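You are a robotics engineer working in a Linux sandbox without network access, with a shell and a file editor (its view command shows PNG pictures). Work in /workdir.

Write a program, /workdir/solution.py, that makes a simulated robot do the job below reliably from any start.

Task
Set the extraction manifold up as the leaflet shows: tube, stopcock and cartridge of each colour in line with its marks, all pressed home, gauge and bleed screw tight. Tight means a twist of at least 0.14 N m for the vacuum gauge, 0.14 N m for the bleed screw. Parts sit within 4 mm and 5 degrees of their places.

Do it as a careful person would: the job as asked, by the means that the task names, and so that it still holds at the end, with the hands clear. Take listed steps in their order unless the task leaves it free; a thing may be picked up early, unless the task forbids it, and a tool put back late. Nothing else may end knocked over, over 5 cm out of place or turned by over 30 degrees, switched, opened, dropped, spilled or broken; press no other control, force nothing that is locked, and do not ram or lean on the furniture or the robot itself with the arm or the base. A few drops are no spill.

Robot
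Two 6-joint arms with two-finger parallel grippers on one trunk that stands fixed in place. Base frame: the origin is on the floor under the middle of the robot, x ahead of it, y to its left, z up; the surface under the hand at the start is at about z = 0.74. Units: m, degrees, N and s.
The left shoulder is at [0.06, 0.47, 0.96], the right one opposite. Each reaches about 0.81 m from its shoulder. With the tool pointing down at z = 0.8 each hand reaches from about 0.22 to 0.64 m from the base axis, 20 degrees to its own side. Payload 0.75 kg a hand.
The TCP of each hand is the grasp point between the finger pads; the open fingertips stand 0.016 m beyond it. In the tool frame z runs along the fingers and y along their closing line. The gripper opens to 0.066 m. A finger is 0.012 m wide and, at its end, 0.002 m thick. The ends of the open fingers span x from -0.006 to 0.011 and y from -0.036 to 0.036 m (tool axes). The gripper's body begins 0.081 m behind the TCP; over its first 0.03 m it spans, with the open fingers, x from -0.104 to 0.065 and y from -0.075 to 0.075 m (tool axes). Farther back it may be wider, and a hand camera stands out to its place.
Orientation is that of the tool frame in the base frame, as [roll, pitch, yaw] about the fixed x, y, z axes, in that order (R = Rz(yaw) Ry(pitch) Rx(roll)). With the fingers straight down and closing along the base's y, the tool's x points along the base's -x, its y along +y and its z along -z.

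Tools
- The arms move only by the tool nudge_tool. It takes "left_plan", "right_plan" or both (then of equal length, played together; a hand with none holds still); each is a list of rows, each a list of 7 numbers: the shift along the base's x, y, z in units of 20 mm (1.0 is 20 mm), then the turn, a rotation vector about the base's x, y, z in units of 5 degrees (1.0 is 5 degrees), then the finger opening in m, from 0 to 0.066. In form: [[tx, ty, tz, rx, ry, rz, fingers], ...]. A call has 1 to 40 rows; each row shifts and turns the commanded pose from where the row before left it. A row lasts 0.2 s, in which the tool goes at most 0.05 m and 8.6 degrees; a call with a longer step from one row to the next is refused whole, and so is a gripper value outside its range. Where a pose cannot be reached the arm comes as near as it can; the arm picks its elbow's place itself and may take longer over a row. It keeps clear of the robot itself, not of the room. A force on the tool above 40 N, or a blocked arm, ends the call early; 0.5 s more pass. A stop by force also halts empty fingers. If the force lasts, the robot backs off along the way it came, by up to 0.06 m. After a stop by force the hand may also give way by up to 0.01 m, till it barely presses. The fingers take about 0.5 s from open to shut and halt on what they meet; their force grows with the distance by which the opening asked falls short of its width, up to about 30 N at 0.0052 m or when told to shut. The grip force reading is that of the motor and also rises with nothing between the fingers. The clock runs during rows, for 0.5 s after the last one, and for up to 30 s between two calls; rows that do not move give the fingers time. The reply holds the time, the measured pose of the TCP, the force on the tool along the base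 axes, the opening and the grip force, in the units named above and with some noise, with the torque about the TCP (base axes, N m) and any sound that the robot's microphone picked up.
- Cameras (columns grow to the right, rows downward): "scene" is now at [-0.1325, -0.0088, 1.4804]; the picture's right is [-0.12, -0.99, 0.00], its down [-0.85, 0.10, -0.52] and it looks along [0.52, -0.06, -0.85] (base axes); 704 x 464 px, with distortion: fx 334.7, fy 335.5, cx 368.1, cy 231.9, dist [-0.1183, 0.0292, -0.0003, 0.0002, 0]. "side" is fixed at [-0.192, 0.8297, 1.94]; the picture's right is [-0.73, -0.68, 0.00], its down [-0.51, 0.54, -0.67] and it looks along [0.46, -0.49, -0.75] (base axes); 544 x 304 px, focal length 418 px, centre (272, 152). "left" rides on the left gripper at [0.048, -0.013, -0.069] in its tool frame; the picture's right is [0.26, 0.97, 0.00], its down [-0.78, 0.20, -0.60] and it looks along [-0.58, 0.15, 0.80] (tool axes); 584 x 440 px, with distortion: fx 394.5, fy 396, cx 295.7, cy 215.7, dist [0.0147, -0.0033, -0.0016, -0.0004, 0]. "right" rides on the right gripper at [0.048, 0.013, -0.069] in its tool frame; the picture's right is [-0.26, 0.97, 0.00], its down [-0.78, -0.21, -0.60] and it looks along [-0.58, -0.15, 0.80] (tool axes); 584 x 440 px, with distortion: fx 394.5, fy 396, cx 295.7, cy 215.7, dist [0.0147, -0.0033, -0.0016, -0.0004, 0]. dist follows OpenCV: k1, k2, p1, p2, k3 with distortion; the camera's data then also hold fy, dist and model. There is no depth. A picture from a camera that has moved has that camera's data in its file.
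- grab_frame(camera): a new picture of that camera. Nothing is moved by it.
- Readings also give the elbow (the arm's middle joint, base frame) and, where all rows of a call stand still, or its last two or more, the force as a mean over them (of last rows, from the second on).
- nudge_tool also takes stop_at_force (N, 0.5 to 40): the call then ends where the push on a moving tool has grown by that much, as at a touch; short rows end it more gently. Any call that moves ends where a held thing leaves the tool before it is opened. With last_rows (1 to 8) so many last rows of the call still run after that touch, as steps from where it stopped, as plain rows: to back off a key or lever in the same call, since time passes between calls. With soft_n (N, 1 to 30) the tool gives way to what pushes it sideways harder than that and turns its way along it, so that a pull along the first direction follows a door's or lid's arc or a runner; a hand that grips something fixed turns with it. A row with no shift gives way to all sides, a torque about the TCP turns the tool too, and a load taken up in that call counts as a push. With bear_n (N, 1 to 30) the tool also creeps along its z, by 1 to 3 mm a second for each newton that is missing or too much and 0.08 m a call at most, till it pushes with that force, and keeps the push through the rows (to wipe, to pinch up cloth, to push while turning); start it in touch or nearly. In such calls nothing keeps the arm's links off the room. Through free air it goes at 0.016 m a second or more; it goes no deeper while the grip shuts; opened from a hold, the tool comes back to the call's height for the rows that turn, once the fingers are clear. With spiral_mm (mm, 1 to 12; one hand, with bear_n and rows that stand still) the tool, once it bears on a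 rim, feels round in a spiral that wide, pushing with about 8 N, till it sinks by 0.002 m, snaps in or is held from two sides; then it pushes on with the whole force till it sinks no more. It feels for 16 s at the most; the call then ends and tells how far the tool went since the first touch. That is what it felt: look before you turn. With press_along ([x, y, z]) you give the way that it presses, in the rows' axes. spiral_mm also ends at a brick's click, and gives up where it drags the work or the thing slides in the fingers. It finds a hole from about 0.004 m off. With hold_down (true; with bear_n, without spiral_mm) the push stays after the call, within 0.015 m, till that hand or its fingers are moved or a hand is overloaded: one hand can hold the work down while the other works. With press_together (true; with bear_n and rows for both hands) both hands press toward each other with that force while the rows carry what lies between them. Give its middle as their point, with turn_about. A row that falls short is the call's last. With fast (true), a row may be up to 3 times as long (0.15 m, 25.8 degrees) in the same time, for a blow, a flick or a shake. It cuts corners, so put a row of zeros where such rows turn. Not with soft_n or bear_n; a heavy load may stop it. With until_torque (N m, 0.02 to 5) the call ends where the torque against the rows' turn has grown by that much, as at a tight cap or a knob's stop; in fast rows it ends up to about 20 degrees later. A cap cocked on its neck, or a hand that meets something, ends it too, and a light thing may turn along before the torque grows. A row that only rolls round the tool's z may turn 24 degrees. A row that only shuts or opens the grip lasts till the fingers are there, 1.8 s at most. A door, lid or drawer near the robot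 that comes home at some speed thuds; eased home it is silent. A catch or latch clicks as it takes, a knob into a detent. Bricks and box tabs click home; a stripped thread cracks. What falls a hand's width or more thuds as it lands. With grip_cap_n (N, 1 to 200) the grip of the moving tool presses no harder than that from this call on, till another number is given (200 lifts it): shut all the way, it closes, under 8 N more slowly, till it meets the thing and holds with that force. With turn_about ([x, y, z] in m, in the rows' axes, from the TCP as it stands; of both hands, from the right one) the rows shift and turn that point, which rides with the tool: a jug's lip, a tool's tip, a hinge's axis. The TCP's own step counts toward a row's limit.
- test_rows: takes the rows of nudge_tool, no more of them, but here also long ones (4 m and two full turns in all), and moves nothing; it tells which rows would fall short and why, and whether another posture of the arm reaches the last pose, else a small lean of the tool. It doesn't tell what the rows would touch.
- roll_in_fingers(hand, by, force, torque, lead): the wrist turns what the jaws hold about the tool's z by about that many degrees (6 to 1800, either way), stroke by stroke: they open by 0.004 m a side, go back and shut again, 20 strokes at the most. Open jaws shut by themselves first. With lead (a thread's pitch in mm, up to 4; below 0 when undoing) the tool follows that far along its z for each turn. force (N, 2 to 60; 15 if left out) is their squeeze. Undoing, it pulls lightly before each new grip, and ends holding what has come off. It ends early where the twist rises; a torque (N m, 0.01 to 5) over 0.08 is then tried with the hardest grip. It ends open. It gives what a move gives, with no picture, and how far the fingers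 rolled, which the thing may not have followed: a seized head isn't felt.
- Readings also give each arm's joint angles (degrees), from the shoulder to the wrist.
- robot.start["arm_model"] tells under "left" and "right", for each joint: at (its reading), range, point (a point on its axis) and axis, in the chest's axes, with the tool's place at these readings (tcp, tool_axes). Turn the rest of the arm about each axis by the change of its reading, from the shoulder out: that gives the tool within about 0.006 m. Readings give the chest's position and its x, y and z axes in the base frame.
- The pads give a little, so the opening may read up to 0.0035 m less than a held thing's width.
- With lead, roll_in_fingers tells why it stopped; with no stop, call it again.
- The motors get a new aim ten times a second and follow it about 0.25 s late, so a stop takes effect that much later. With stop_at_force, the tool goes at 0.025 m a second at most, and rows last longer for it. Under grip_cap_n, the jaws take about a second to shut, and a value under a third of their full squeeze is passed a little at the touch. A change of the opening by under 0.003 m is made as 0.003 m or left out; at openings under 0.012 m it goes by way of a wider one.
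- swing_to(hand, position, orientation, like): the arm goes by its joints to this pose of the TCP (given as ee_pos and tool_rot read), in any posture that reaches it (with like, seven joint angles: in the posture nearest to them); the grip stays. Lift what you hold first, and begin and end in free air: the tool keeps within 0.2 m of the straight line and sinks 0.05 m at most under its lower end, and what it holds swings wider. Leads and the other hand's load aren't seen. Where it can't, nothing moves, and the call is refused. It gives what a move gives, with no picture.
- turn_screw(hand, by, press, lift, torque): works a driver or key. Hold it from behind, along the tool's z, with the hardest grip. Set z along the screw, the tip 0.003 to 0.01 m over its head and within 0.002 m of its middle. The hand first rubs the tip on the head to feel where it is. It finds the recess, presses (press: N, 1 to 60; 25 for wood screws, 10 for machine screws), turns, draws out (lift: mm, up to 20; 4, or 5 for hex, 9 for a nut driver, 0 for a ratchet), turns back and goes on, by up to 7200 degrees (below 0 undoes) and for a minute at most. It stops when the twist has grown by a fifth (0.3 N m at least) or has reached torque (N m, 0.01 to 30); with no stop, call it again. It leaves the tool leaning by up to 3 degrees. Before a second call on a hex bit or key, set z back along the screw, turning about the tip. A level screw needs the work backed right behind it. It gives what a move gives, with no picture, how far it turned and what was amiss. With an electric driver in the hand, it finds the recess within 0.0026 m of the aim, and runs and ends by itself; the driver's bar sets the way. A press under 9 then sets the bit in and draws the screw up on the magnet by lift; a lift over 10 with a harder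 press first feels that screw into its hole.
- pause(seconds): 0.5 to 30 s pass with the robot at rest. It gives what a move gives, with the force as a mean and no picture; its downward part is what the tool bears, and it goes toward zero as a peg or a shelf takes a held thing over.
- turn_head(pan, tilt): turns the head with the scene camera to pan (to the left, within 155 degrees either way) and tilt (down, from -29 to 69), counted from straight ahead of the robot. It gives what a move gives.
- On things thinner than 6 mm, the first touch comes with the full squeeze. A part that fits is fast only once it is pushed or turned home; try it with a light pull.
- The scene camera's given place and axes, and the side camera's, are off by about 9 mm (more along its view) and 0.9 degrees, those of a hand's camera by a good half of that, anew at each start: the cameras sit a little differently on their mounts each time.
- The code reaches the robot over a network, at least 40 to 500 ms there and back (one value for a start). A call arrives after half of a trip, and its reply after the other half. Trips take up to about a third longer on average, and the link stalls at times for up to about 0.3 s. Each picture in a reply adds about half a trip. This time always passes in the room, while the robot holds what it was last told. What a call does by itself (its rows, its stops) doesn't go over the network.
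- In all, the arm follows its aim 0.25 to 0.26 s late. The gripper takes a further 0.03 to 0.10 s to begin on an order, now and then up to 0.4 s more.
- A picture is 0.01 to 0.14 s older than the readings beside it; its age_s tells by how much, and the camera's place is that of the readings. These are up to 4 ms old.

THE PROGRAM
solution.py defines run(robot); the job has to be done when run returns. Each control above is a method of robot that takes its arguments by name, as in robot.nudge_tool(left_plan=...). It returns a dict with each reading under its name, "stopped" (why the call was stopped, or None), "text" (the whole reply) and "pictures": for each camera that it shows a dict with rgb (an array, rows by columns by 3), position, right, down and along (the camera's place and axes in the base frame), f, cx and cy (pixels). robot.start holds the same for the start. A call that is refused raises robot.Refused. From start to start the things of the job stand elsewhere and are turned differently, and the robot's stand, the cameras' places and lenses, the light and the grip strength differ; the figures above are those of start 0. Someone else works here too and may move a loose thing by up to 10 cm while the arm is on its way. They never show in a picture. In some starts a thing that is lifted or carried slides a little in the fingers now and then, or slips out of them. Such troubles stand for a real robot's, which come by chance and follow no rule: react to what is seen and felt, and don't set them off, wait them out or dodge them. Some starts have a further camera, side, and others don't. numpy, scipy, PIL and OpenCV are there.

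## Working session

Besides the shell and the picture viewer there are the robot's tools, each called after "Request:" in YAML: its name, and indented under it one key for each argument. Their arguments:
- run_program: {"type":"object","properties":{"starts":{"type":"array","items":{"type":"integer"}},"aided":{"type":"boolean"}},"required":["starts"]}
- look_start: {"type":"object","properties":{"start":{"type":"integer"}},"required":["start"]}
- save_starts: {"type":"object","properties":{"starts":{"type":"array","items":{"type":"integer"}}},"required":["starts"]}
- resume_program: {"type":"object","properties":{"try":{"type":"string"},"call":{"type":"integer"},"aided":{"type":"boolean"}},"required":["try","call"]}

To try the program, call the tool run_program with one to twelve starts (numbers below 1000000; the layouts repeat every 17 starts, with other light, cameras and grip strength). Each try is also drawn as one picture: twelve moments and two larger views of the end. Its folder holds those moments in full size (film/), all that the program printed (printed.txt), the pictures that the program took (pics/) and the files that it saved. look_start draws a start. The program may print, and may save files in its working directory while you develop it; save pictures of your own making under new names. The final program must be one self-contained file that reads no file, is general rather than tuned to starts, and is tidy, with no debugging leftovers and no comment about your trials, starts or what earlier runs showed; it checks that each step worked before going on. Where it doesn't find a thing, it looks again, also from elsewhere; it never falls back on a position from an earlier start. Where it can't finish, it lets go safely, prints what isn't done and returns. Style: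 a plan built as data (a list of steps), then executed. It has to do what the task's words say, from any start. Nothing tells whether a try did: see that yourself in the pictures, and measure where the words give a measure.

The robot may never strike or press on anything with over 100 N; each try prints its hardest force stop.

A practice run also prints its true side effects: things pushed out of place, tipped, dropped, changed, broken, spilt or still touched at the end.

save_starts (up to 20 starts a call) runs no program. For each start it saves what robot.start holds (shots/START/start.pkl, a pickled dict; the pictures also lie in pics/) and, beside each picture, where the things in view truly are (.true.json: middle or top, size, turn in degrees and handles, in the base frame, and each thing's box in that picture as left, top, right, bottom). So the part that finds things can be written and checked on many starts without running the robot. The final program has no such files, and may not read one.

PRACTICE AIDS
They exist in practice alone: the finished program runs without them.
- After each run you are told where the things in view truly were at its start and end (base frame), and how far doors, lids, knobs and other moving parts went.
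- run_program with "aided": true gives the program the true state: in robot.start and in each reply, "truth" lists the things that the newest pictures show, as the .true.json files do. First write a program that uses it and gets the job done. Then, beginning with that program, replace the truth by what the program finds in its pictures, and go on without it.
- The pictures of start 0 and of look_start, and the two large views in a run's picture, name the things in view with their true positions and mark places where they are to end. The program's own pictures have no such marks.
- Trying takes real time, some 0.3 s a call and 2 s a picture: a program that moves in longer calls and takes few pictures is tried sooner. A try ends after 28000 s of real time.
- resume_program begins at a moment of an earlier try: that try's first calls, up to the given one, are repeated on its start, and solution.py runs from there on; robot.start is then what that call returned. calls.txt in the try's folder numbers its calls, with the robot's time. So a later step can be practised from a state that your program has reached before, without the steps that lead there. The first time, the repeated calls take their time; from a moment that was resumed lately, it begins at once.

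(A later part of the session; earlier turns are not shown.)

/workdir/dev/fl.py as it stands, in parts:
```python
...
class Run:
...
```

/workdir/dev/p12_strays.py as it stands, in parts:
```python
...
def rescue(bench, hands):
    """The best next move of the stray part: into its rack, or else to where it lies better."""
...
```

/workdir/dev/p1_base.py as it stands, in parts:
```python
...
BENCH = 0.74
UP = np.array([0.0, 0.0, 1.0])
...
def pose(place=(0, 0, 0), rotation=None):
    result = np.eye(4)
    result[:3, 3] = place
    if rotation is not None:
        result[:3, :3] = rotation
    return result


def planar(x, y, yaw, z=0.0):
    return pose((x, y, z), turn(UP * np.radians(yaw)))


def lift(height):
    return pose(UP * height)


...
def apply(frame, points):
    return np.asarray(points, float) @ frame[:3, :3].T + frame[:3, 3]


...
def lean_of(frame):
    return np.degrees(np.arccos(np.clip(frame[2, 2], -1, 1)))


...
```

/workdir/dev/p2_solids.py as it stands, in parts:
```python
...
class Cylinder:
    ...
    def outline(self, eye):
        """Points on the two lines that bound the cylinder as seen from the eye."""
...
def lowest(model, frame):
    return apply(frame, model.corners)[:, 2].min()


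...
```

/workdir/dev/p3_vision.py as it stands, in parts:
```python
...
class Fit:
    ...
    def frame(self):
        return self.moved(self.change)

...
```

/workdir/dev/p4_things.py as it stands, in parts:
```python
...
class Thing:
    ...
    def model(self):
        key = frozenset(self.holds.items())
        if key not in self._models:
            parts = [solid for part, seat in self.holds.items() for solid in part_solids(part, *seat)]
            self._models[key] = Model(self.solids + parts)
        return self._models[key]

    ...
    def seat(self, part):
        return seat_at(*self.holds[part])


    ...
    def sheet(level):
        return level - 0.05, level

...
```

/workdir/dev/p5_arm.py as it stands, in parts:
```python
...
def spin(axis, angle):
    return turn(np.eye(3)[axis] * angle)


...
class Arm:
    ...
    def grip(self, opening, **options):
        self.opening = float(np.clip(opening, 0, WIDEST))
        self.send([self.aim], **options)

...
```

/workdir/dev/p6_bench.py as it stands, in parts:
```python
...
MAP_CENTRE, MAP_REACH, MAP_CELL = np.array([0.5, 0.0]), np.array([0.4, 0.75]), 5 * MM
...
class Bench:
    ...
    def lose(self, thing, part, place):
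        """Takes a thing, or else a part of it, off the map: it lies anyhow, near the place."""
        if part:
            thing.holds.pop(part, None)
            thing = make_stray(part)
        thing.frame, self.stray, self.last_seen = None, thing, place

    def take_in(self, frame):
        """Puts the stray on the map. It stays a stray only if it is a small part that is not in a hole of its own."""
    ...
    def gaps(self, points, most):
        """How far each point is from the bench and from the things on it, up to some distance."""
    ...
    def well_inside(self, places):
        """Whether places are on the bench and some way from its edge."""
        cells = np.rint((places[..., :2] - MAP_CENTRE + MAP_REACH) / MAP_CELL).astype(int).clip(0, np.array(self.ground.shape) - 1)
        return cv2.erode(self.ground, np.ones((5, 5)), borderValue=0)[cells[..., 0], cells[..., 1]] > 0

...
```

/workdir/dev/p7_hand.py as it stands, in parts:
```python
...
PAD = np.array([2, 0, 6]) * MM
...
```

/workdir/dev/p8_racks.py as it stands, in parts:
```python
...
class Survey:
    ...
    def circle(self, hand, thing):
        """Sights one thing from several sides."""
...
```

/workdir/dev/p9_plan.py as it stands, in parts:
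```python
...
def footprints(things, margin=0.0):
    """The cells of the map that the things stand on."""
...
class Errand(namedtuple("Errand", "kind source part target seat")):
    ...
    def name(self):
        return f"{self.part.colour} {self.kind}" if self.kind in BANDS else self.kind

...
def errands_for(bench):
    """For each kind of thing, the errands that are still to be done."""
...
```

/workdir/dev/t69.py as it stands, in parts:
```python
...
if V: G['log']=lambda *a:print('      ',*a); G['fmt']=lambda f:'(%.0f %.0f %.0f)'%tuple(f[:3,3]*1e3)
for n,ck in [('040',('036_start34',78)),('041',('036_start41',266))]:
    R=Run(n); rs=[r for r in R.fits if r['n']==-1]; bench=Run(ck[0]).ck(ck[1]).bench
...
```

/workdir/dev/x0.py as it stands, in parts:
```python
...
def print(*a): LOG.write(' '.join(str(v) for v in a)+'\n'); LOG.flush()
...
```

```bash
cd /workdir/dev; cat p4_things.py p8_racks.py
```

```text
# ----------------------------------------------------------------------------------------------
# The things on the bench (sizes in mm; each has its origin under its middle)
# ----------------------------------------------------------------------------------------------

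Part = namedtuple("Part", "kind colour")
GAUGE, BLEED = Part("gauge", "black"), Part("bleed screw", "brass")
PORT_PITCH, RACK_PITCH = 34, 37
THREAD_X, THREAD_START, THREAD_END = 116, 48.5, 42.3
SEATS = {"tube": 4, "gauge": THREAD_START, "bleed screw": THREAD_START, "stopcock": 42, "cartridge": 70}
BANDS = {"tube": 62, "cartridge": 59, "stopcock": 17}
TANK_FLOOR, TANK_RIM, LID_LEGS, LID_TOP, CARRIER_TOP = 6, 95, 28, 50, 52
STACKING = {"tank": 0.0, "carrier": TANK_FLOOR * MM, "lid": (TANK_RIM - LID_LEGS) * MM}


def seat_at(x, z, yaw=0):
    return planar(x * MM, 0, yaw, z * MM)


def seat_of(part, seat):
    """The inverse of seat_at; only a stopcock has a direction."""
    return seat[0, 3] / MM, seat[2, 3] / MM, yaw_of(seat) * (part.kind == "stopcock")


def seat_for(part):
    """Where a part belongs, on the carrier or on the lid."""
    x = (COLOURS.index(part.colour) - 2) * PORT_PITCH if part.kind in BANDS else THREAD_X * (1 - 2 * (part == GAUGE))
    return seat_at(x, SEATS[part.kind])


def part_solids(part, x=0, z=0, yaw=0):
    """The solids of a small part whose lowest point is at x, z. What stands high on the lid is no guide
    to the lid's pose."""
    def ring(diameter, bottom, top, look, trust=1.0):
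        return Cylinder(x, 0, diameter, z + bottom, z + top, look, trust * (z <= SEATS["stopcock"]))

    if part.kind == "tube":
        return [ring(15, 2, 8, "clear", 0), ring(16, 8, 50, "clear", 0.5), ring(16, 50, 73.5, part.colour),
                ring(16, 73.5, 75, "clear", 0.2)]
    if part.kind == "cartridge":
        return [ring(4, 0, 10, "clear", 0.3), ring(16, 12, 46, "clear", 0.5), ring(16, 46, 72, part.colour),
                ring(20, 72.5, 74, "clear", 0.2)]
    if part.kind == "stopcock":
        handle = [box(2.8, (-14.6, -10.7), (10.4, 25.5), part.colour), box(6, (-10.7, 0), (15, 21), part.colour, 0)]
        return [ring(4, 0, 8, "white", 0.3), ring(12, 8, 26, part.colour), ring(12, 26, 36, "white"),
                *[Hull(apply(seat_at(x, z, yaw), s.corners) / MM, s.look, s.trust) for s in handle]]
    stem = [ring(8, 0, 8, "brass", 0), ring(13, 8, 17, "brass", 0)]
    if part.kind == "gauge":
        return stem + [ring(40, 17, 34, "black"), ring(37.5, 34, 35, "black"), ring(35.8, 35, 35, "white")]
    return stem + [ring(25.6, 17, 28.3, "brass"), ring(24.6, 28.3, 29, "brass")]


class Thing:
    """Something that stands on the bench, with the small parts that it holds."""

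    def __init__(self, name, size, solids, probes, walls=None):
        self.name, self.size, self.solids, self.own_probes = name, size, solids, probes
        self.walls = walls
        self.holds = {}
        self.frame = None
        self.stack = [self]
        self._models = {}

    @property
    def is_rack(self):
        return self.name.endswith("rack")

    @property
    def bulk(self):
        """What a hand must keep clear of."""
        return self.walls or self.model

    def outline(self, margin=0.0):
        """The corners of its footprint, in its own axes."""
        half = np.array(self.size[:2]) * MM / 2 + margin
        return np.array([(x * half[0], y * half[1], 0) for x, y in ((1, 1), (-1, 1), (-1, -1), (1, -1))])

    @property
    def model(self):
        key = frozenset(self.holds.items())
        if key not in self._models:
            parts = [solid for part, seat in self.holds.items() for solid in part_solids(part, *seat)]
            self._models[key] = Model(self.solids + parts)
        return self._models[key]

    @property
    def probes(self):
        """Points of the thing, with the kind of surface that shows there."""
        marks = {kind: (height, "vivid") for kind, height in BANDS.items()}
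        marks.update({"gauge": (35, "white"), "bleed screw": (27, "yellow")})
        return self.own_probes + [(x, 0, z + marks[part.kind][0], marks[part.kind][1], 2)
                                  for part, (x, z, *_) in self.holds.items()]

    def move_to(self, frame):
        """Shifts and turns it on the map, with all that it stands on or that stands on it."""
        change = frame @ inverse(self.frame)
        for thing in self.stack:
            x, y, _ = apply(change, thing.frame[:3, 3])
            thing.frame = planar(x, y, yaw_of(change), thing.frame[2, 3]) @ pose(rotation=thing.frame[:3, :3])

    def carry(self, thing):
        thing.stack = self.stack
        self.stack.append(thing)

    @contextmanager
    def lacking(self, part):
        """Leaves one part out for a while."""
        holds, self.holds = self.holds, {other: seat for other, seat in self.holds.items() if other != part}
        try:
            yield
        finally:
            self.holds = holds

    def seat(self, part):
        return seat_at(*self.holds[part])


def grid(xs, ys, zs, kind, weight=1.0):
    return [(x, y, z, kind, weight) for x in xs for y in ys for z in zs]


def make_tank():
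    """Each glass surface tints what lies behind it, so the tank is made of thin sheets."""
    def sheet(level):
        return level - 0.05, level

    solids = [box(279.4, 77.4, (-2, TANK_RIM), "glass edges"), box(268.4, 66, (7, TANK_RIM), "glass edges"),
              box(268.4, 66, sheet(7), "glass", 0)]
    for side in (1, -1):
        for x, y, bottom in ((139.7, 38.7, -2), (134.2, 33, 7)):
            solids += [box(2 * x, sheet(side * y), (bottom, TANK_RIM), "glass", 0),
                       box(sheet(side * x), 2 * y, (bottom, TANK_RIM), "glass", 0)]
        solids += [box(279.4, (side * 33, side * 38.7), sheet(TANK_RIM), "glass", 0),
                   box((side * 134.2, side * 139.7), 66, sheet(TANK_RIM), "glass", 0)]
    probes = grid((-132, -90, -45, 0, 45, 90, 132), (-33, 33), (8, 48, 87), "tinted")
    walls = [box(280, (side * 33, side * 39), (0, TANK_RIM), "glass", 0) for side in (1, -1)]
    walls += [box((side * 134, side * 140), 78, (0, TANK_RIM), "glass", 0) for side in (1, -1)]
    return Thing("tank", (280, 78, TANK_RIM), solids, probes, Model(walls))


def make_carrier():
    solids = [box(265, 62, (0, 4), "white"), box(244, 38, (47, CARRIER_TOP), "white"),
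              box(170, 32, (4, 20), "grey", 0)]
    solids += [Cylinder(side * 108, 0, 14, 4, 84, "white") for side in (1, -1)]
    probes = grid((-112, -88, -51, -17, 17, 51, 88, 112), (-13, 0, 13), (CARRIER_TOP,), "white", 0.4)
    probes += grid((-125, 125), (-24, 24), (4,), "white", 0.5)
    for index, colour in enumerate(COLOURS):
        x = (index - 2) * PORT_PITCH
        solids += [Cylinder(x, 0, 17.5, CARRIER_TOP, CARRIER_TOP, "grey", 0.4),
                   box((x - 9, x + 9), (-19.1, -11.5), (47, CARRIER_TOP + 0.1), colour)]
        probes += [(x, -15, CARRIER_TOP, colour, 2), (x, 0, CARRIER_TOP, "dark", 0.6)]
    return Thing("carrier", (265, 62, 84), solids, probes)


def make_lid():
    solids = [box(280, 78, (30, 38), "white"), box(279, 77, (LID_LEGS, 30), "black", 0),
              box(265, 26, (38, LID_TOP), "white"), box((132, 152), 6, (41, 47), "brass", 0)]
    solids += [Cylinder(x, y, 8, 1, LID_LEGS, "black", 0.5) for x in (-129, 129) for y in (-28, 28)]
    solids += [Cylinder(x, 0, 11, LID_TOP, LID_TOP, "grey", 0.5) for x in (-THREAD_X, THREAD_X)]
    probes = grid((-130, -95, 95, 130), (-30, 30), (38,), "white") + grid((-51, -17, 17, 51), (0, 30), (44,), "white")
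    for index, colour in enumerate(COLOURS):
        x = (index - 2) * PORT_PITCH
        solids += [Cylinder(x, -26, 16.8, 38, 38, colour), Cylinder(x, 0, 4.3, LID_TOP - 1.3, LID_TOP - 1.3, "dark", 2, 3)]
        probes.append((x, -26, 38, colour, 3))
    return Thing("lid", (304, 78, LID_TOP), solids, probes)


def make_leaflet():
    """A board that leans back from the front edge of its footprint."""
    board = Hull([(x, y, z) for x in (-212, 212) for y, z in ((-80, 0), (80, 257), (80, 0))], "white", 0)
    probes = []
    for share in (0.04, 0.3, 0.6, 0.96):
        y, z = 160 * share - 80, round(257 * share)
        probes += grid((-200, -140, -70, 0, 70, 140, 200), (y,), (z,), "white")
        probes += grid((-226, 226), (y,), (z,), "white", -1)
    probes += grid((-200, -100, 0, 100, 200), (-92,), (0,), "white", -1)
    probes += grid((-200, -100, 0, 100, 200), (88,), (272,), "white", -1)
    return Thing("leaflet", (424, 160, 257), [board], probes)


def make_stray(part):
    """A small part on its own; its one probe is the middle of its colour."""
    stray = Thing(f"{part.colour} {part.kind}", (40, 40, 75), [], [(0, 0, {**BANDS, "gauge": 26, "bleed screw": 20}[part.kind], part.colour, 1)])
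    stray.holds = {part: (0, 0)}
    return stray


# For each kind of rack: its length, width and height, and how high above the bench its parts stand.
RACKS = {"tube": (190, 44, 30, 4), "cartridge": (190, 44, 34, 4), "stopcock": (190, 48, 16, 8),
         "screw": (130, 56, 18, 10)}


def make_rack(kind, colours=COLOURS):
    length, width, height, foot = RACKS[kind]
    xs, ys = np.linspace(-1, 1, 6) * (length / 2 - 6), (6 - width / 2, width / 2 - 6)
    probes = grid(xs, ys, (3, height), "dark", 0.5)
    probes += grid((-length / 2 - 12, length / 2 + 12), (0,), (height // 2,), "dark", -1)
    rack = Thing(kind + " rack", (length, width, height), [box(length, width, (0, height), "dark")], probes)
    if kind == "screw":
        rack.holds = {BLEED: (-33, foot), GAUGE: (33, foot)}
    else:
        rack.holds = {Part(kind, colour): ((index - 2) * RACK_PITCH, foot) for index, colour in enumerate(colours)}
    return rack
# ----------------------------------------------------------------------------------------------
# The survey: what the racks hold, and how far the arms are off their readings
# ----------------------------------------------------------------------------------------------

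ARM_DOUBT = np.r_[np.radians([0.8, 0.3, 0.3, 3.0, 2.0, 2.5]), np.array([4, 4, 3]) * MM]
# How far the scene camera's map may be off as a whole, and each thing on it (x, y, yaw).
MAP_DOUBT, PLACE_DOUBT = np.array([14 * MM, 12 * MM, 0.7]), np.array([7 * MM, 7 * MM, 2.5])
# From where a rack is looked at, one try after the other: swing, tilt, distance, and how far it is searched for.
RACK_VIEWS = ((0, 25, 0.25, 0.03), (0, 20, 0.27, 0.04), (20, 15, 0.27, 0.04), (-20, 30, 0.25, 0.06))
Sighting = namedtuple("Sighting", "hand readings thing in_tool")


def shown(picture, kinds, frame, points, kind):
    """For each row of points of a thing (mm), how much of it looks like a kind of surface."""
    pixels = picture.project(apply(frame, np.array(points) * MM))
    return (picture.sample(pixels, kinds[kind]) * picture.shows(pixels)).mean(1)


def read_rack(picture, kinds, others, kind, rough, reach):
    """Takes the rack for one of this kind; returns how well that holds, the rack and its fit."""
    rack = make_rack(kind)
    frame = search_bench(picture, kinds, rack.probes, rough[:2, 3], (reach, reach),
                         yaw_of(rough) + np.arange(-10, 11, 2), 2 * MM, 1)[0][1]
    slots, certainty = (np.arange(5) - 2) * RACK_PITCH, 1.0
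    for _ in range(2):
        if kind != "screw":
            band = [[(x + dx, 0, RACKS[kind][3] + BANDS[kind] + dz) for dx in (-3, 0, 3) for dz in (-5, -2, 2, 5)]
                    for x in slots]
            evidence = np.array([shown(picture, kinds, frame, band, colour) for colour in COLOURS]).T
            order = linear_sum_assignment(-evidence)[1]
            rack, certainty = make_rack(kind, [COLOURS[k] for k in order]), evidence[range(5), order].min()
        fit = Fit(picture, rack.model, others, frame, **ROUGH_LOOK)
        frame = fit.frame
    if kind == "stopcock":
        handles = [[(x, -13, z) for z in (20, 23, 26)] for x in slots]
        certainty = min(certainty, shown(picture, kinds, frame, handles, "vivid").mean())
    return sound(fit) * (certainty > 0.3) * fit.support, rack, fit


class Survey:
    """Finds the errors of both arms and the places of things that best fit all sightings of those things."""

    def __init__(self, bench, hands):
        self.bench, self.hands, self.sightings, self.kinds = bench, hands, [], set(RACKS)
        self.rough = {thing: thing.frame for thing in bench.things}

    def read(self, hand, rack):
        """Learns from close by what a rack holds."""
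        place, middle = rack.frame[:3, 3], UP * 0.6 * rack.model.corners[:, 2].max()
        facing = hand.bearing(place) + wrap(2 * (yaw_of(rack.frame) + 90 - hand.bearing(place))) / 2
        guesses = [(kind, angle) for kind in self.kinds for angle in (0, 180)[:1 + (kind in ("stopcock", "screw"))]]
        for swing, tilt, distance, reach in RACK_VIEWS:
            hand.travel(hand.view(place + middle, facing + swing, tilt, distance), within=10 * MM)
            picture = hand.picture()
            kinds, others = kinds_in(picture), hand.scene(rack.model)
            (score, read, fit), kind, angle = max(
                ((read_rack(picture, kinds, others, kind, rack.frame @ planar(0, 0, angle), reach), kind, angle)
                 for kind, angle in guesses), key=lambda found: (found[0][0], found[0][2].support))
            log('READ', rack.name, kind, '%.2f' % score, fmt(inverse(rack.frame @ planar(0, 0, angle)) @ fit.frame))  #D
            if score > 0.72:
                self.kinds.remove(kind)
                read.frame, self.rough[read] = rack.frame @ planar(0, 0, angle), self.rough.pop(rack) @ planar(0, 0, angle)
                self.bench.racks[self.bench.racks.index(rack)] = read
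                return self.record(hand, read, fit.frame)
            place = fit.frame[:3, 3] if fit.support > 0.6 else rack.frame[:3, 3]
        raise Trouble(f"the {rack.name} cannot be made out")

    def record(self, hand, thing, seen):
        if np.linalg.norm((seen - thing.frame)[:2, 3]) > (35 if self.sightings else 60) * MM:
            self.sightings = [sighting for sighting in self.sightings if sighting.thing is not thing]
            self.rough[thing] = planar(*seen[:2, 3], yaw_of(seen), BENCH) @ inverse(thing.frame) @ self.rough[thing]
        self.sightings.append(Sighting(hand, hand.joints - hand.offsets, thing, inverse(hand.tool) @ seen))
        best = least_squares(self._misfit, np.zeros(21 + 3 * len(self.rough)), loss="soft_l1", f_scale=3)
        errors, frames = self._unpack(best.x)
        for other, error in errors.items():
            other.correct(error[:6], error[6:])
        for other, frame in frames.items():
            other.frame = frame
        log('CAL', hand.side, thing.name, np.degrees(hand.offsets).round(2), (hand.shift * 1e3).round(1), 'map', best.x[18:21].round(1), 'own', best.x[21:].reshape(-1, 3)[list(frames).index(thing)].round(1), 'res', best.fun[-6:].round(1), 'rms %.2f' % best.fun[len(best.x):].std())  #D

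    def _unpack(self, unknowns):
        whole, changes = planar(*unknowns[18:21] * MAP_DOUBT), unknowns[21:].reshape(-1, 3) * PLACE_DOUBT
        return (dict(zip(self.hands, unknowns[:18].reshape(2, 9) * ARM_DOUBT)),
                {thing: whole @ frame @ planar(*change) for (thing, frame), change in zip(self.rough.items(), changes)})

    def _misfit(self, unknowns):
        errors, frames = self._unpack(unknowns)
        misfits = [unknowns]
        for hand, readings, thing, in_tool in self.sightings:
            tool = pose(errors[hand][6:] - hand.shift) @ hand.linkage.tool(readings + errors[hand][:6])
            off = inverse(frames[thing]) @ tool @ in_tool
            misfits += [off[:3, 3] / MM, 3 * np.degrees(turn_vector(off[:3, :3]))]
        return np.concatenate(misfits)

    def circle(self, hand, thing):
        """Sights one thing from several sides."""
        for swing, tilt in ((-80, 20), (-35, 0), (35, 35), (80, 15)):
            place = thing.frame[:3, 3] + UP * 0.04
            view = hand.view(place, hand.bearing(place) + swing, tilt, 0.24)
            if np.isfinite(hand.strain(view)) and hand.clearance([view], hand_points(WIDEST)) > 0.04:
                hand.travel(view, within=15 * MM)
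                fit = hand.find(hand.picture(), thing, manner=ROUGH_LOOK)
                if fit and fit.support > 0.6:
                    self.record(hand, thing, fit.frame)
```

```bash
cd /workdir/dev; cat p5_arm.py dbg.py fl.py
```

```text
# ----------------------------------------------------------------------------------------------
# The arms
# ----------------------------------------------------------------------------------------------

WIDEST = 0.066
# Its weight lets each joint sag below its command, and friction leaves it some play about that.
SAG = np.radians([0.0, -0.9, -0.5, 0.0, 0.1, 0.0])
PLAY = np.radians([0.14, 1.2, 0.25, 0.17, 0.3, 0.15])
SAG_DOUBT = np.radians([0.08, 0.4, 0.3, 0.3, 0.3, 0.1])
STIFFNESS = np.degrees([3.3, 3.3, 4.9, 2.0, 2.0, 2.0])
# How much the end of a move scatters, and how far off the command may be after a call led by force.
SCATTER = np.r_[[0.7 * MM] * 3, np.radians([0.14] * 3)]
AIM_DOUBT = np.r_[[8 * MM] * 3, np.radians([1.0] * 3)]


def spin(axis, angle):
    return turn(np.eye(3)[axis] * angle)


def heading_of(tool):
    return np.degrees(np.arctan2(-tool[0, 1], tool[1, 1]))


class Linkage:
    """The geometry of an arm: waist, shoulder, elbow and a spherical wrist."""

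    def __init__(self, start, side):
        model = start["arm_model"][side]
        points = np.array(model["point"])
        self.shoulder = np.array(start["chest position"]) + points[1]
        self.upper, self.fore, self.hand = np.linalg.norm(
            np.diff([points[1], points[3], points[5], model["tcp"]], axis=0), axis=1)
        self.crank = np.arccos((points[3] - points[1])[2] / self.upper) * np.sign(
            np.cross(UP, points[3] - points[1]) @ model["axis"][1]) - np.radians(model["at"][1])
        self.limits = np.radians(np.delete(model["range"], 2, 0))

    def tool(self, joints):
        waist = spin(2, joints[0])
        upper, fore = waist @ spin(1, joints[1] + self.crank), waist @ spin(1, joints[1] + joints[2])
        rotation = fore @ spin(2, joints[3]) @ spin(1, joints[4]) @ spin(2, joints[5])
        return pose(self.shoulder + self.upper * upper[:, 2] + self.fore * fore[:, 2] + self.hand * rotation[:, 2],
                    rotation)

    def stretch(self, tools):
        """The wrist's distance from the shoulder, as a share of the most there can be."""
        wrists = tools[..., :3, 3] - self.hand * tools[..., :3, 2]
        return np.linalg.norm(wrists - self.shoulder, axis=-1) / (self.upper + self.fore)

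    def radius(self, tool):
        """The wrist's distance from the waist's axis."""
        return np.linalg.norm((tool[:3, 3] - self.hand * tool[:3, 2] - self.shoulder)[:2])

    def joints(self, tool):
        x, y, z = tool[:3, 3] - self.hand * tool[:3, 2] - self.shoulder
        distance = min(np.sqrt(x * x + y * y + z * z), 0.998 * (self.upper + self.fore))
        slope = np.arctan2(np.hypot(x, y), z)
        upper = slope - np.arccos((distance ** 2 + self.upper ** 2 - self.fore ** 2) / (2 * distance * self.upper))
        fore = slope + np.arccos((distance ** 2 + self.fore ** 2 - self.upper ** 2) / (2 * distance * self.fore))
        waist = np.arctan2(y, x)
        wrist = (spin(2, waist) @ spin(1, fore)).T @ tool[:3, :3]
        return np.array([waist, upper - self.crank, fore - upper + self.crank, np.arctan2(wrist[1, 2], wrist[0, 2]),
                         np.arccos(np.clip(wrist[2, 2], -1, 1)), np.arctan2(wrist[2, 1], -wrist[2, 0])])

    def jacobian(self, joints):
        base = self.tool(joints)
        moved = [self.tool(joints + 1e-5 * axis) for axis in np.eye(6)]
        return np.array([np.r_[m[:3, 3] - base[:3, 3], turn_vector(m[:3, :3] @ base[:3, :3].T)] for m in moved]).T / 1e-5

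    def between(self, start, end, step):
        """Poses from start to end, turning the way round that the wrist allows."""
        rolled = self.joints(end) - self.joints(start)
        swing = np.degrees(rolled[0] - rolled[5])
        swing = np.radians(swing + wrap(heading_of(end) - heading_of(start) - swing))
        rest = turn_vector(spin(2, -swing) @ end[:3, :3] @ start[:3, :3].T)
        shift = end[:3, 3] - start[:3, 3]
        count = int(max(np.linalg.norm(shift), 0.27 * np.hypot(swing, np.linalg.norm(rest))) / step) + 1
        return [pose(start[:3, 3] + t * shift, spin(2, t * swing) @ turn(t * rest) @ start[:3, :3])
                for t in np.arange(1, count + 1) / count]


class Arm:
    """Moves one arm to poses. Its joints stand off their readings by offsets, and its shoulder off its
    given place by a shift. A Kalman filter follows the sag and the play of the joints, and the error in
    what it takes the standing command to be."""

    def __init__(self, robot, side):
        self.robot, self.side = robot, side
        self.linkage = Linkage(robot.start, side)
        self.offsets, self.shift, self.snapped = np.zeros(6), np.zeros(3), False
        self.drags = []
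        self.note(robot.start)
        self.opening, self.sag, self.play = WIDEST, SAG, PLAY
        self.doubt = np.diag(np.r_[SAG_DOUBT, 0.3 * PLAY, np.zeros(6)] ** 2)
        self.forget_aim()

    def note(self, reply):
        rotation = Rotation.from_euler("xyz", reply[self.side + "_tool_rot"], degrees=True).as_matrix()
        self.joints = self.linkage.joints(pose(reply[self.side + "_ee_pos"] + self.shift, rotation)) + self.offsets
        self.tool = self.linkage.tool(self.joints)
        self.width, self.reply = reply[self.side + "_grip_width"], reply
        self.listen(reply)
        return reply

    def listen(self, reply):
        self.snapped = self.snapped or "snap" in reply.get("text", "")

    def correct(self, offsets, shift):
        self.sag = self.sag - (offsets - self.offsets)
        self.linkage.shoulder = self.linkage.shoulder + shift - self.shift
        self.aim = pose(shift - self.shift) @ self.aim
        self.offsets, self.shift = offsets, shift
        self.note(self.reply)

    def forget_aim(self):
        """For when the robot has moved its command by itself."""
        self.aim = self.linkage.tool(self.joints + self.sag)
        self.doubt[12:], self.doubt[:, 12:] = 0, 0
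        self.doubt[12:, 12:] = np.diag(AIM_DOUBT ** 2)

    def send(self, aims, **options):
        """Commands one pose after the other; returns why the robot stopped, if it did."""
        rows = []
        for aim in aims:
            shift, swing = aim[:3, 3] - self.aim[:3, 3], turn_vector(aim[:3, :3] @ self.aim[:3, :3].T)
            parts = int(max(np.linalg.norm(shift) / 0.048, np.degrees(np.linalg.norm(swing)) / 8.3)) + 1
            rows += [[*map(float, np.r_[shift / 0.02, np.degrees(swing) / 5] / parts), self.opening]] * parts
            self.aim = aim
        for first in range(0, len(rows), 40):
            reply = self.note(self.robot.nudge_tool(**{self.side + "_plan": rows[first:first + 40]}, **options))
            if reply["stopped"]:
                self.forget_aim()
                return reply["stopped"]
        return None

    def glide(self, *targets, step=25 * MM, free=True, **options):
        """Goes through the targets on straight lines. In free air the miss at the end is learnt from."""
        path = [self.tool]
        for target in targets:
            path += self.linkage.between(path[-1], target, step)
        began, last, way, aims = self.joints, self.joints, np.zeros(6), []
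        for joints in map(self.linkage.joints, path[1:]):
            moving = np.abs(joints - last) > np.radians(0.06)
            way = np.where(moving, np.sign(joints - last), way)
            if not aims:
                aims.append(self.linkage.tool(last + self.sag + 0.8 * way * self.play))
            last = np.where(moving, joints, last)
            aims.append(self.linkage.tool(last + self.sag + way * self.play))
        stopped = self.send(aims + aims[-1:], **options)
        change = min(np.abs(self.joints - began).max() / np.radians(40), 1)
        self.doubt[:12, :12] += np.diag(np.r_[SAG_DOUBT, 0.2 * PLAY] ** 2) * (change ** 2 + 0.003)
        self.drags += [self.support] * free
        if free and not stopped and not self.resting:
            moved = self.joints - began
            self._learn(np.where(way, way, np.sign(moved) * (np.abs(moved) > np.radians(0.2))))
        return stopped

    @property
    def support(self):
        return self.reply[self.side + "_contact_force"][2]

    @property
    def resting(self):
        """Whether more than the friction of its joints holds the hand up."""
        return self.support > 5 + max(5, np.percentile(self.drags, 80))

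    def _learn(self, way):
        """A joint that has just moved stands at one end of its play."""
        known, to_joints = way != 0, np.linalg.inv(self.linkage.jacobian(self.joints))
        slopes = np.hstack([np.eye(6), np.diag(way), -to_joints])[known]
        surprise = (self.linkage.joints(self.aim) - self.joints - self.sag - way * self.play)[known]
        noise = (to_joints * SCATTER ** 2) @ to_joints.T + np.eye(6) * np.radians(0.07) ** 2
        gain = self.doubt @ slopes.T @ np.linalg.inv(slopes @ self.doubt @ slopes.T + noise[np.ix_(known, known)])
        sag, play, shift, swing = np.split(gain @ surprise, [6, 12, 15])
        self.doubt = self.doubt - gain @ slopes @ self.doubt
        self.sag, self.play = self.sag + sag, np.clip(self.play + play, 0.2 * PLAY, 3 * PLAY)
        self.aim = pose(self.aim[:3, 3] + shift, turn(swing) @ self.aim[:3, :3])

    def miss(self, target, point=(0, 0, 0)):
        """How far a point of the tool is from where the target puts it; height counts half, and a
        degree as a millimetre."""
        swing = np.degrees(np.linalg.norm(turn_vector(target[:3, :3] @ self.tool[:3, :3].T)))
        return max(np.linalg.norm((apply(target, point) - apply(self.tool, point)) * (1, 1, 0.5)), swing * MM)

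    def go(self, *targets, within=2 * MM, step=25 * MM, point=(0, 0, 0)):
        """Glides through the targets and corrects until the last one is met."""
        for attempt in range(6):
            if attempt and (self.resting or self.miss(targets[-1], point) < within):
                break
            stopped = self.glide(*(targets[-1:] if attempt else targets), step=step)
            if stopped:
                raise Trouble(f"the {self.side} arm was stopped: {stopped}")

    def grip(self, opening, **options):
        self.opening = float(np.clip(opening, 0, WIDEST))
        self.send([self.aim], **options)

    def flex(self, force):
        """How far the joints give when the tool pushes straight down with a force."""
        return -force * self.linkage.jacobian(self.joints)[2] / STIFFNESS

    def push(self, tool, force):
        """Moves a little way to a pose and leans down there with a force, the shoulder leading."""
        joints = self.linkage.joints(tool)
        way = np.sign(joints - self.joints) * (np.abs(joints - self.joints) > np.radians(0.1))
        way[1] = 1
        self.send([self.linkage.tool(joints + self.sag + way * self.play + self.flex(share * force))
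                   for share in (0, 0, 0.35, 0.7, 1, 1)])

    def ease(self):
        self.send([self.linkage.tool(self.joints + self.sag - 0.3 * self.play * np.eye(6)[1])] * 2)

    def roll(self, angles, force=0.0, **options):
        """Rolls the wrist clockwise through the angles; returns whether it was stopped, and the twist it feels."""
        joints = self.linkage.joints(self.aim) + self.flex(force)
        stopped = self.send([self.linkage.tool(joints + np.eye(6)[5] * np.radians(a)) for a in angles], **options)
        return stopped, -np.dot(self.reply[self.side + "_torque"], self.tool[:3, 2])
import pickle as _pk, time as _time, os as _os, sys as _sys
np.set_printoptions(precision=3, suppress=True, linewidth=200)
Cylinder.through = 0
_LOG = open('log.txt', 'w'); _REC = []; _S = {'n': 0, 'calls': 0, 'clock': 0.0, 'grabs': 0}
def log(*a): _LOG.write('[%d %.0fs] ' % (_S['calls'], _S['clock']) + ' '.join(str(v) for v in a) + '\n'); _LOG.flush()
def rec(tag, r): _REC.append((tag, r))
def save(): _pk.dump(_REC, open('log.pkl', 'wb'))
def fmt(f): return '(%.1f %.1f %.1f|%.1f %.1f %.1f)' % (*f[:3, 3] * 1e3, *np.degrees(turn_vector(f[:3, :3])))
def _who():
    f, o = _sys._getframe(2), []
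    while f and len(o) < 4:
        if f.f_code.co_name[0] not in '<_' and f.f_code.co_name not in ('send', 'glide', 'reach', 'run'): o.append(f.f_code.co_name)
        f = f.f_back
    return '<'.join(o)
_fit0 = Fit.__init__
def _fit(self, picture, model, others, guess, *a, **k):
    _fit0(self, picture, model, others, guess, *a, **k)
    if not hasattr(picture, 'n'): _S['n'] += 1; picture.n = _S['n']; picture.drawn = []
    m = self.matches; who = _who()
    if 'make_out' in who: return
    log('   fit p%d %s s%.2f w%.2f d%.2f n%d ch' % (picture.n, who, self.support, self.weakest, self.doubt * 1e3, m.count), (self.change[:3] * 1e3).round(1), np.degrees(self.change[3:]).round(1))
    if 'read_rack' not in who and 'make_out' not in who: _REC.append(dict(n=picture.n, k=_S['grabs'] - 1, call=_S['calls'], who=who, frame=picture.frame.copy(), bench=picture.bench, model=model, others=others, guess=guess, a=a, kw=k, result=self.frame, truth=_S.get('last', {}).get('truth')))
    if 'read_rack' in who and self.support < 0.75: return
    e, q = self._nearest(m.predict(self.frame), 1.0)
    picture.drawn.append((picture.project(apply(self.frame, m.points)), e, q))
    im = np.clip(picture.colours * picture.bench * (170 / picture.bench.mean()), 0, 255).astype('uint8')
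    for px, e, q in picture.drawn:
        for p, ee, qq in zip(px, e, q):
            cv2.circle(im, tuple(int(v) for v in np.clip(p, -99, 999) * 16), 12, (0, 255, 0) if abs(ee) < 1.5 and qq > 0.12 else (255, 0, 0) if qq > 0.12 else (0, 200, 255), -1, cv2.LINE_AA, 4)
    im = np.ascontiguousarray(im[::-1, ::-1, ::-1]); cv2.putText(im, 'p%d c%d %s' % (picture.n, _S['calls'], who), (4, 14), 0, 0.42, (0, 255, 255), 1, cv2.LINE_AA)
    cv2.imwrite('p%03d.jpg' % picture.n, im, [1, 88])
Fit.__init__ = _fit
class Spy:
    def __init__(self, robot): self._r = robot
    def __getattr__(self, name):
        f = getattr(self._r, name)
        if name in ('start', 'Refused'): return f
        def call(*a, **k):
            plan = next((x for x in k if x.endswith('_plan')), None); left = _S.get('drop')
            if plan and left is not None and plan[:-5] == _S['dropper'] and k[plan][0][6] == 0:
                rows = k[plan]; _S['drop'] -= len(rows)
                if _S['drop'] < 0:
                    _S['drop'] = None; wide = min(_S['held'] + 0.012, 0.066)
                    f(**{plan: rows[:left] + [[*w[:6], wide] for w in rows[left:left + 2]][:40 - left]}); _S['calls'] += 1
                    r = dict(f(**{plan: [[0.0] * 7]}), stopped='forced drop'); _S['calls'] += 1; _S['last'] = r; log('FORCED DROP')
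                    return r
            r = f(*a, **k); _S['calls'] += 1; _S['clock'] = r.get('clock', _S['clock']); _S['last'] = r
            _S['grabs'] += name == 'grab_frame'
            if name == 'grab_frame' and 'heard' in r['text']: log('GRAB HEARD', [l for l in r['text'].split('\n') if 'heard' in l])
            if name != 'grab_frame':
                h = 'left' if 'left_plan' in k or k.get('hand') == 'left' else 'right'; rows = k.get(h + '_plan', [])
                o = {x: v for x, v in k.items() if not x.endswith('plan')}
                extra = [l[:150] for l in dict.fromkeys(r['text'].split('\n')) if not l.startswith(('left_', 'right_', 'clock', 'chest', 'head', 'left joints', 'right joints', 'stops so far'))]
                log('   ', name[:5], h[0], len(rows), _who(), o or '', 'F', np.array(r[h + '_contact_force']), 'w%.1f' % (r[h + '_grip_width'] * 1e3), 'z%.1f' % (r[h + '_ee_pos'][2] * 1e3), *extra)
            return r
        return call
_glide0 = Arm.glide
def _glide(self, *t, **k):
    r = _glide0(self, *t, **k); e = self.tool[:3, 3] - t[-1][:3, 3]
    log('      miss', (e * 1e3).round(1), np.degrees(turn_vector(self.tool[:3, :3] @ t[-1][:3, :3].T)).round(1), *(('sag', np.degrees(self.sag).round(2), 'play', np.degrees(self.play).round(2)) if _S.get('kf') else ()))
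    return r
Arm.glide = _glide
def truth(*names):
    for t in _S['last'].get('truth', []):
        if any(n.replace(' tube', ' collection').replace('black ', '').replace('brass ', '').replace(' cartridge', ' ') in t['name'] and n.split()[-1] in t['name'] for n in names): log('   TRUE', t['name'], *[t.get(k) for k in ('centre', 'yaw', 'tilt', 'foot_top_z')])

def rel(a, b):
    b = b.replace(' tube', ' collection')
    T = [[t for t in _S['last'].get('truth', []) if n in t['name']] for n in (a, b)]
    if T[0] and T[1]:
        p, q = T[0][0], T[1][0]; f = planar(*p['centre'][:2], p['yaw'], BENCH)
        log('   TRUE', b, 'in', a, (apply(inverse(f), q['centre']) * 1e3).round(1), 'yaw', wrap(q['yaw'] - p['yaw']), 'tilts', p.get('tilt'), q.get('tilt'), 'foot', q['foot_top_z'], 'base', p['centre'], p['yaw'])
    else: log('   TRUE unseen', a, b)

DROPS = {}
_close0 = Fitter.close_on
def _close(self, name, width):
    _close0(self, name, width); _S['held'] = self.width; todo = DROPS.get(name)
    if todo and 'tighten' not in _who() + _sys._getframe(1).f_code.co_name: _S['drop'], _S['dropper'] = todo.pop(0), self.side
Fitter.close_on = _close
_let0 = Fitter.let_go
def _let(self, *a, **k): _S['drop'] = None; _let0(self, *a, **k)
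Fitter.let_go = _let
_make0 = make_out
def make_out(bench, views):
    frame = _make0(bench, views); st = bench.stray
    _REC.append(dict(n=-2, ks=[v.k for v in views], frames=[v.picture.frame for v in views], bench=views[0].picture.bench, scenes=[v.scene for v in views], name=st.name, part=next(iter(st.holds), None), result=frame, call=_S['calls'], truth=_S['last'].get('truth'), things=[(t.name, t.frame, dict(t.holds)) for t in bench.things], ground=bench.ground))
    return frame
_sur0 = Surplus.__init__
def _sur(self, *a, **k): _sur0(self, *a, **k); self.k = _S['grabs'] - 1
Surplus.__init__ = _sur
# loader for fits.pkl: L=Run('030_start0'); L.fits ; L.picture(rec)
from dv import *
import re
G={'__name__':'sol'}
load('p1_base.py','p2_solids.py','p3_vision.py','p4_things.py','p5_arm.py','p6_bench.py','p7_hand.py','p8_racks.py','p9_plan.py','p10_fitter.py','p11_crew.py','p12_strays.py',g=G)
G.update(log=lambda *a:None, fmt=lambda f:'', rel=lambda *a:None, truth=lambda *a:None, checkpoint=lambda c:None)
globals().update({k:v for k,v in G.items() if not k.startswith('__')})
class U(pickle.Unpickler):
    def persistent_load(self,p): return None if p=='robot' else G[p]
class Run:
    def __init__(s,n):
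        s.d=rundir(n); s.fits=U(open(s.d+'/fits.pkl','rb')).load()
        s.files=sorted([f for f in glob.glob(s.d+'/pics/*.png') if '/000_' not in f],key=lambda f:int(re.search(r'(\d+)_[^/]*$',f).group(1)))
    def by(s,n): return [r for r in s.fits if r['n']==n]
    def data(s,k):
        f=s.files[k]; d=json.load(open(f[:-4]+'.json')); d['rgb']=np.array(Image.open(f).convert('RGB')); return d
    def raw(s,n): return s.data(s.by(n)[0]['k'])['rgb'][::-1,::-1]
    def picture(s,r): return Picture(s.data(r['k']),r['frame'],r['bench'])
    def ck(s,c): return U(open(s.d+'/ck%d.pkl'%c,'rb')).load()[0]
def draw(pic,model,frame,box,sc=4,gamma=0.7):
    """raw crop (unflipped box x0,y0,x1,y1 in flipped coordinates) with all model edge points"""
    im=np.clip(pic.colours*pic.bench*(170/pic.bench.mean()),0,255); im=(255*(im/255)**gamma).astype('uint8')[::-1,::-1]
    x0,y0,x1,y1=box; im=np.ascontiguousarray(cv2.resize(im[y0:y1,x0:x1],None,fx=sc,fy=sc,interpolation=cv2.INTER_CUBIC))
    if model is not None:
        px=pic.size-1-pic.project(apply(frame,model.edges(apply(inverse(frame),pic.eye))[0]))
        for p in px: cv2.circle(im,tuple(int(v) for v in ((p-(x0,y0)+0.5)*sc-0.5)*16),22,(0,255,255),-1,cv2.LINE_AA,4)
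    return im
def around(pic,model,frame,m=14):
    px=pic.size-1-pic.project(apply(frame,model.corners)); lo=np.maximum(px.min(0)-m,0).astype(int); hi=np.minimum(px.max(0)+m,pic.size).astype(int)
    return (*lo,*hi)
Cylinder.through=0
```

```bash
cd /workdir/dev; cat t73.py; time python t72.py 1 4
```

```text
from fl import *
R=Run('042'); ims=[]
for r,ax,depth in zip([r for r in R.fits if r['n']==-1][:3],(0,1,1),(0,0,0)):
    p=Picture(R.data(r['k']+1),r['frame'],r['bench']); u,v=np.meshgrid(np.arange(-130,131,0.5),np.arange(-190,31,0.5))
    P=np.zeros(u.shape+(3,)); P[...,ax]=u*MM; P[...,2]=v*MM; P[...,1-ax]=depth
    im=p.sample(p.project(apply(r['tool'],P))); im=(255*np.clip(im/1.2,0,1)**0.45).astype('uint8').copy()
    for x in range(-120,121,20): cv2.line(im,((x+130)*2,0),((x+130)*2,441),(0,200,255) if x else (255,0,0),1); cv2.putText(im,str(x),((x+130)*2-12,436),0,0.35,(255,0,0))
    for z in range(-180,31,20): cv2.line(im,(0,(z+190)*2),(521,(z+190)*2),(0,200,255) if z else (255,0,0),1); cv2.putText(im,str(z),(0,(z+190)*2-2),0,0.35,(255,0,0))
    ims.append(im)
sheet(ims,3)
tube lean 90 at [ 0.411 -0.031] dir -89 | no hand gets at the purple tubet0
tube lean 90 at [0.518 0.134] dir -90 | l 1.84 lean 15 tilt 90 h63 rest [0.378 0.48 ] | l 0.63 lean 45 tilt 45 h66 RACK t1
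tube lean 90 at [0.493 0.037] dir -165 | l 2.56 lean 15 tilt 90 h25 rest [0.378 0.48 ] | l 0.65 lean 45 tilt 45 h66 RACK t1
tube lean 90 at [0.503 0.166] dir -136 | l 1.53 lean 0 tilt 90 h63 rest [0.378 0.48 ] | l 0.62 lean 45 tilt 45 h66 RACK t1
gauge lean 90 at [ 0.476 -0.026] dir 165 | no hand gets at the black gauget0
gauge lean 180 at [0.436 0.043] dir -71 | no hand gets at the black gauget1
gauge lean 90 at [ 0.534 -0.23 ] dir 170 | r 0.72 lean 38 tilt 52 h28 RACK t0
gauge lean 50 at [ 0.533 -0.178] dir -59 | r 0.14 lean 28 tilt 22 h26 RACK t0
bleed screw lean 180 at [ 0.575 -0.182] dir 54 | r 1.93 lean 45 tilt 135 h18 rest [ 0.45  -0.606] | r 0.45 lean 45 tilt 45 h23 RACK t1
bleed screw lean 70 at [ 0.491 -0.216] dir 9 | r 0.48 lean 15 tilt 55 h23 RACK t0
bleed screw lean 70 at [ 0.371 -0.201] dir -63 | r 0.24 lean 38 tilt 32 h23 RACK t0
bleed screw lean 180 at [ 0.577 -0.2  ] dir 64 | r 1.90 lean 45 tilt 135 h18 rest [ 0.45  -0.606] | r 0.47 lean 45 tilt 45 h23 RACK t1
stopcock lean 90 at [ 0.39  -0.185] dir -48 | r 1.19 lean 38 tilt 52 h35 RACK t0
stopcock lean 132 at [ 0.451 -0.11 ] dir -1 | no hand gets at the purple stopcockt0
stopcock lean 90 at [ 0.451 -0.207] dir -109 | r 1.06 lean 45 tilt 45 h36 RACK t0
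stopcock lean 90 at [ 0.415 -0.217] dir -149 | no hand gets at the yellow stopcockt0
cartridge lean 180 at [0.593 0.173] dir -152 | l 1.65 lean 46 tilt -134 h46 rest [0.485 0.614] | l 0.48 lean 45 tilt 45 h61 RACK t2
cartridge lean 180 at [0.433 0.031] dir -30 | l 1.98 lean 46 tilt -134 h22 rest [0.485 0.554] | l 0.50 lean 45 tilt 45 h61 RACK t3
cartridge lean 180 at [0.463 0.065] dir 48 | l 1.74 lean 38 tilt 142 h55 rest [0.445 0.515] | l 0.56 lean 38 tilt 52 h60 RACK t2
cartridge lean 88 at [0.411 0.049] dir 54 | l 1.03 lean 38 tilt 50 h62 RACK t0
real	0m17.689s
user	0m17.765s
sys	0m0.108s
```

```bash
cd /workdir/dev; cat > t72.py <<'E'
# offline rescue planning for random lying poses
from fl import *
rng=np.random.default_rng(int(sys.argv[1])); ims=[]; bad=tot=0
def top(b,txt):
    im=np.full((300,400,3),255,'uint8'); c=b.stray.frame[:2,3]
    P=lambda p: np.rint(np.c_[200-(p[:,1]-c[1])*900,150-(p[:,0]-c[0])*900]).astype(np.int32)
    for t in b.things:
        if t is b.leaflet: continue
        if t is b.stray: cv2.fillConvexPoly(im,cv2.convexHull(P(apply(t.frame,t.model.corners))),(255,0,0)); cv2.circle(im,tuple(int(v) for v in P(t.frame[None,:3,3])[0]),3,(0,0,0),-1)
        else: cv2.polylines(im,[P(apply(t.frame,t.outline()))],True,(0,0,200),1); cv2.putText(im,t.name[:5],tuple(int(v) for v in P(t.frame[None,:3,3])[0]),0,0.4,(0,0,0))
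    cv2.putText(im,txt,(3,12),0,0.45,(0,100,0)); cv2.rectangle(im,(0,0),(399,299),(0,0,0)); return im
for run,ck,kinds in [('036_start34',78,['tube']),('036_start41',266,['gauge','bleed screw','stopcock','cartridge'])]:
    for kind in kinds:
      for rep in range(int(sys.argv[2])):
        c=Run(run).ck(ck); b=c.bench; b.stray=None
        for t in b.things: t._models={}
        es=errands_for(b)[kind]; e=es[rng.integers(len(es))]; A=(e.source.frame@e.start)[:3,3]; B=(e.target.frame@e.seat)[:3,3]
        b.lose(e.source,e.part,A); m=b.stray.model
        lean={'tube':[90],'cartridge':[88,88,180],'stopcock':[90,132],'gauge':[50,90,180],'bleed screw':[70,180]}[kind]; lean=lean[rng.integers(len(lean))]
        while True:
            p=A+(B-A)*rng.random()+rng.normal(0,0.04,3); f=planar(p[0],p[1],rng.uniform(0,360),0)@pose(rotation=spin(1,np.radians(lean)))@planar(0,0,90 if lean==132 else 0); f=lift(BENCH-lowest(m,f))@f
            if b.gaps(apply(f,m.corners)+UP*0.001,0.02).min()>0 and b.well_inside(apply(f,m.corners)).all() and not footprints([b.tank])[tuple(np.rint((p[:2]-MAP_CENTRE+MAP_REACH)/MAP_CELL).astype(int))]: break
        b.take_in(f); t0=time.time(); out='%s lean %d'%(kind,lean); tot+=1
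        for k in range(4):
            try: ch=rescue(b,c.hands)
            except Trouble as t: out+=' | NO'; ims.append(top(b,out)); bad+=1; break
            out+=' | %s %.2f lean %.0f tilt %.0f h%.0f %s'%(ch.hand.side[0],ch.cost,180-lean_of(b.stray.frame@ch.grip),np.sign(-ch.grip[2,0])*(180-lean_of(ch.grip)),apply(ch.grip,PAD)[2]*1e3,'RACK' if ch.errand.target else 'rest %s'%ch.seat[:2,3])
            if ch.errand.target: break
            b.take_in(ch.seat)
        if '-v' in sys.argv: print(out,'t%.0f'%(time.time()-t0))
print(bad,'of',tot)
if ims: sheet(ims[:12],4)
E
python t72.py 1 8
```

```text
13 of 40
```

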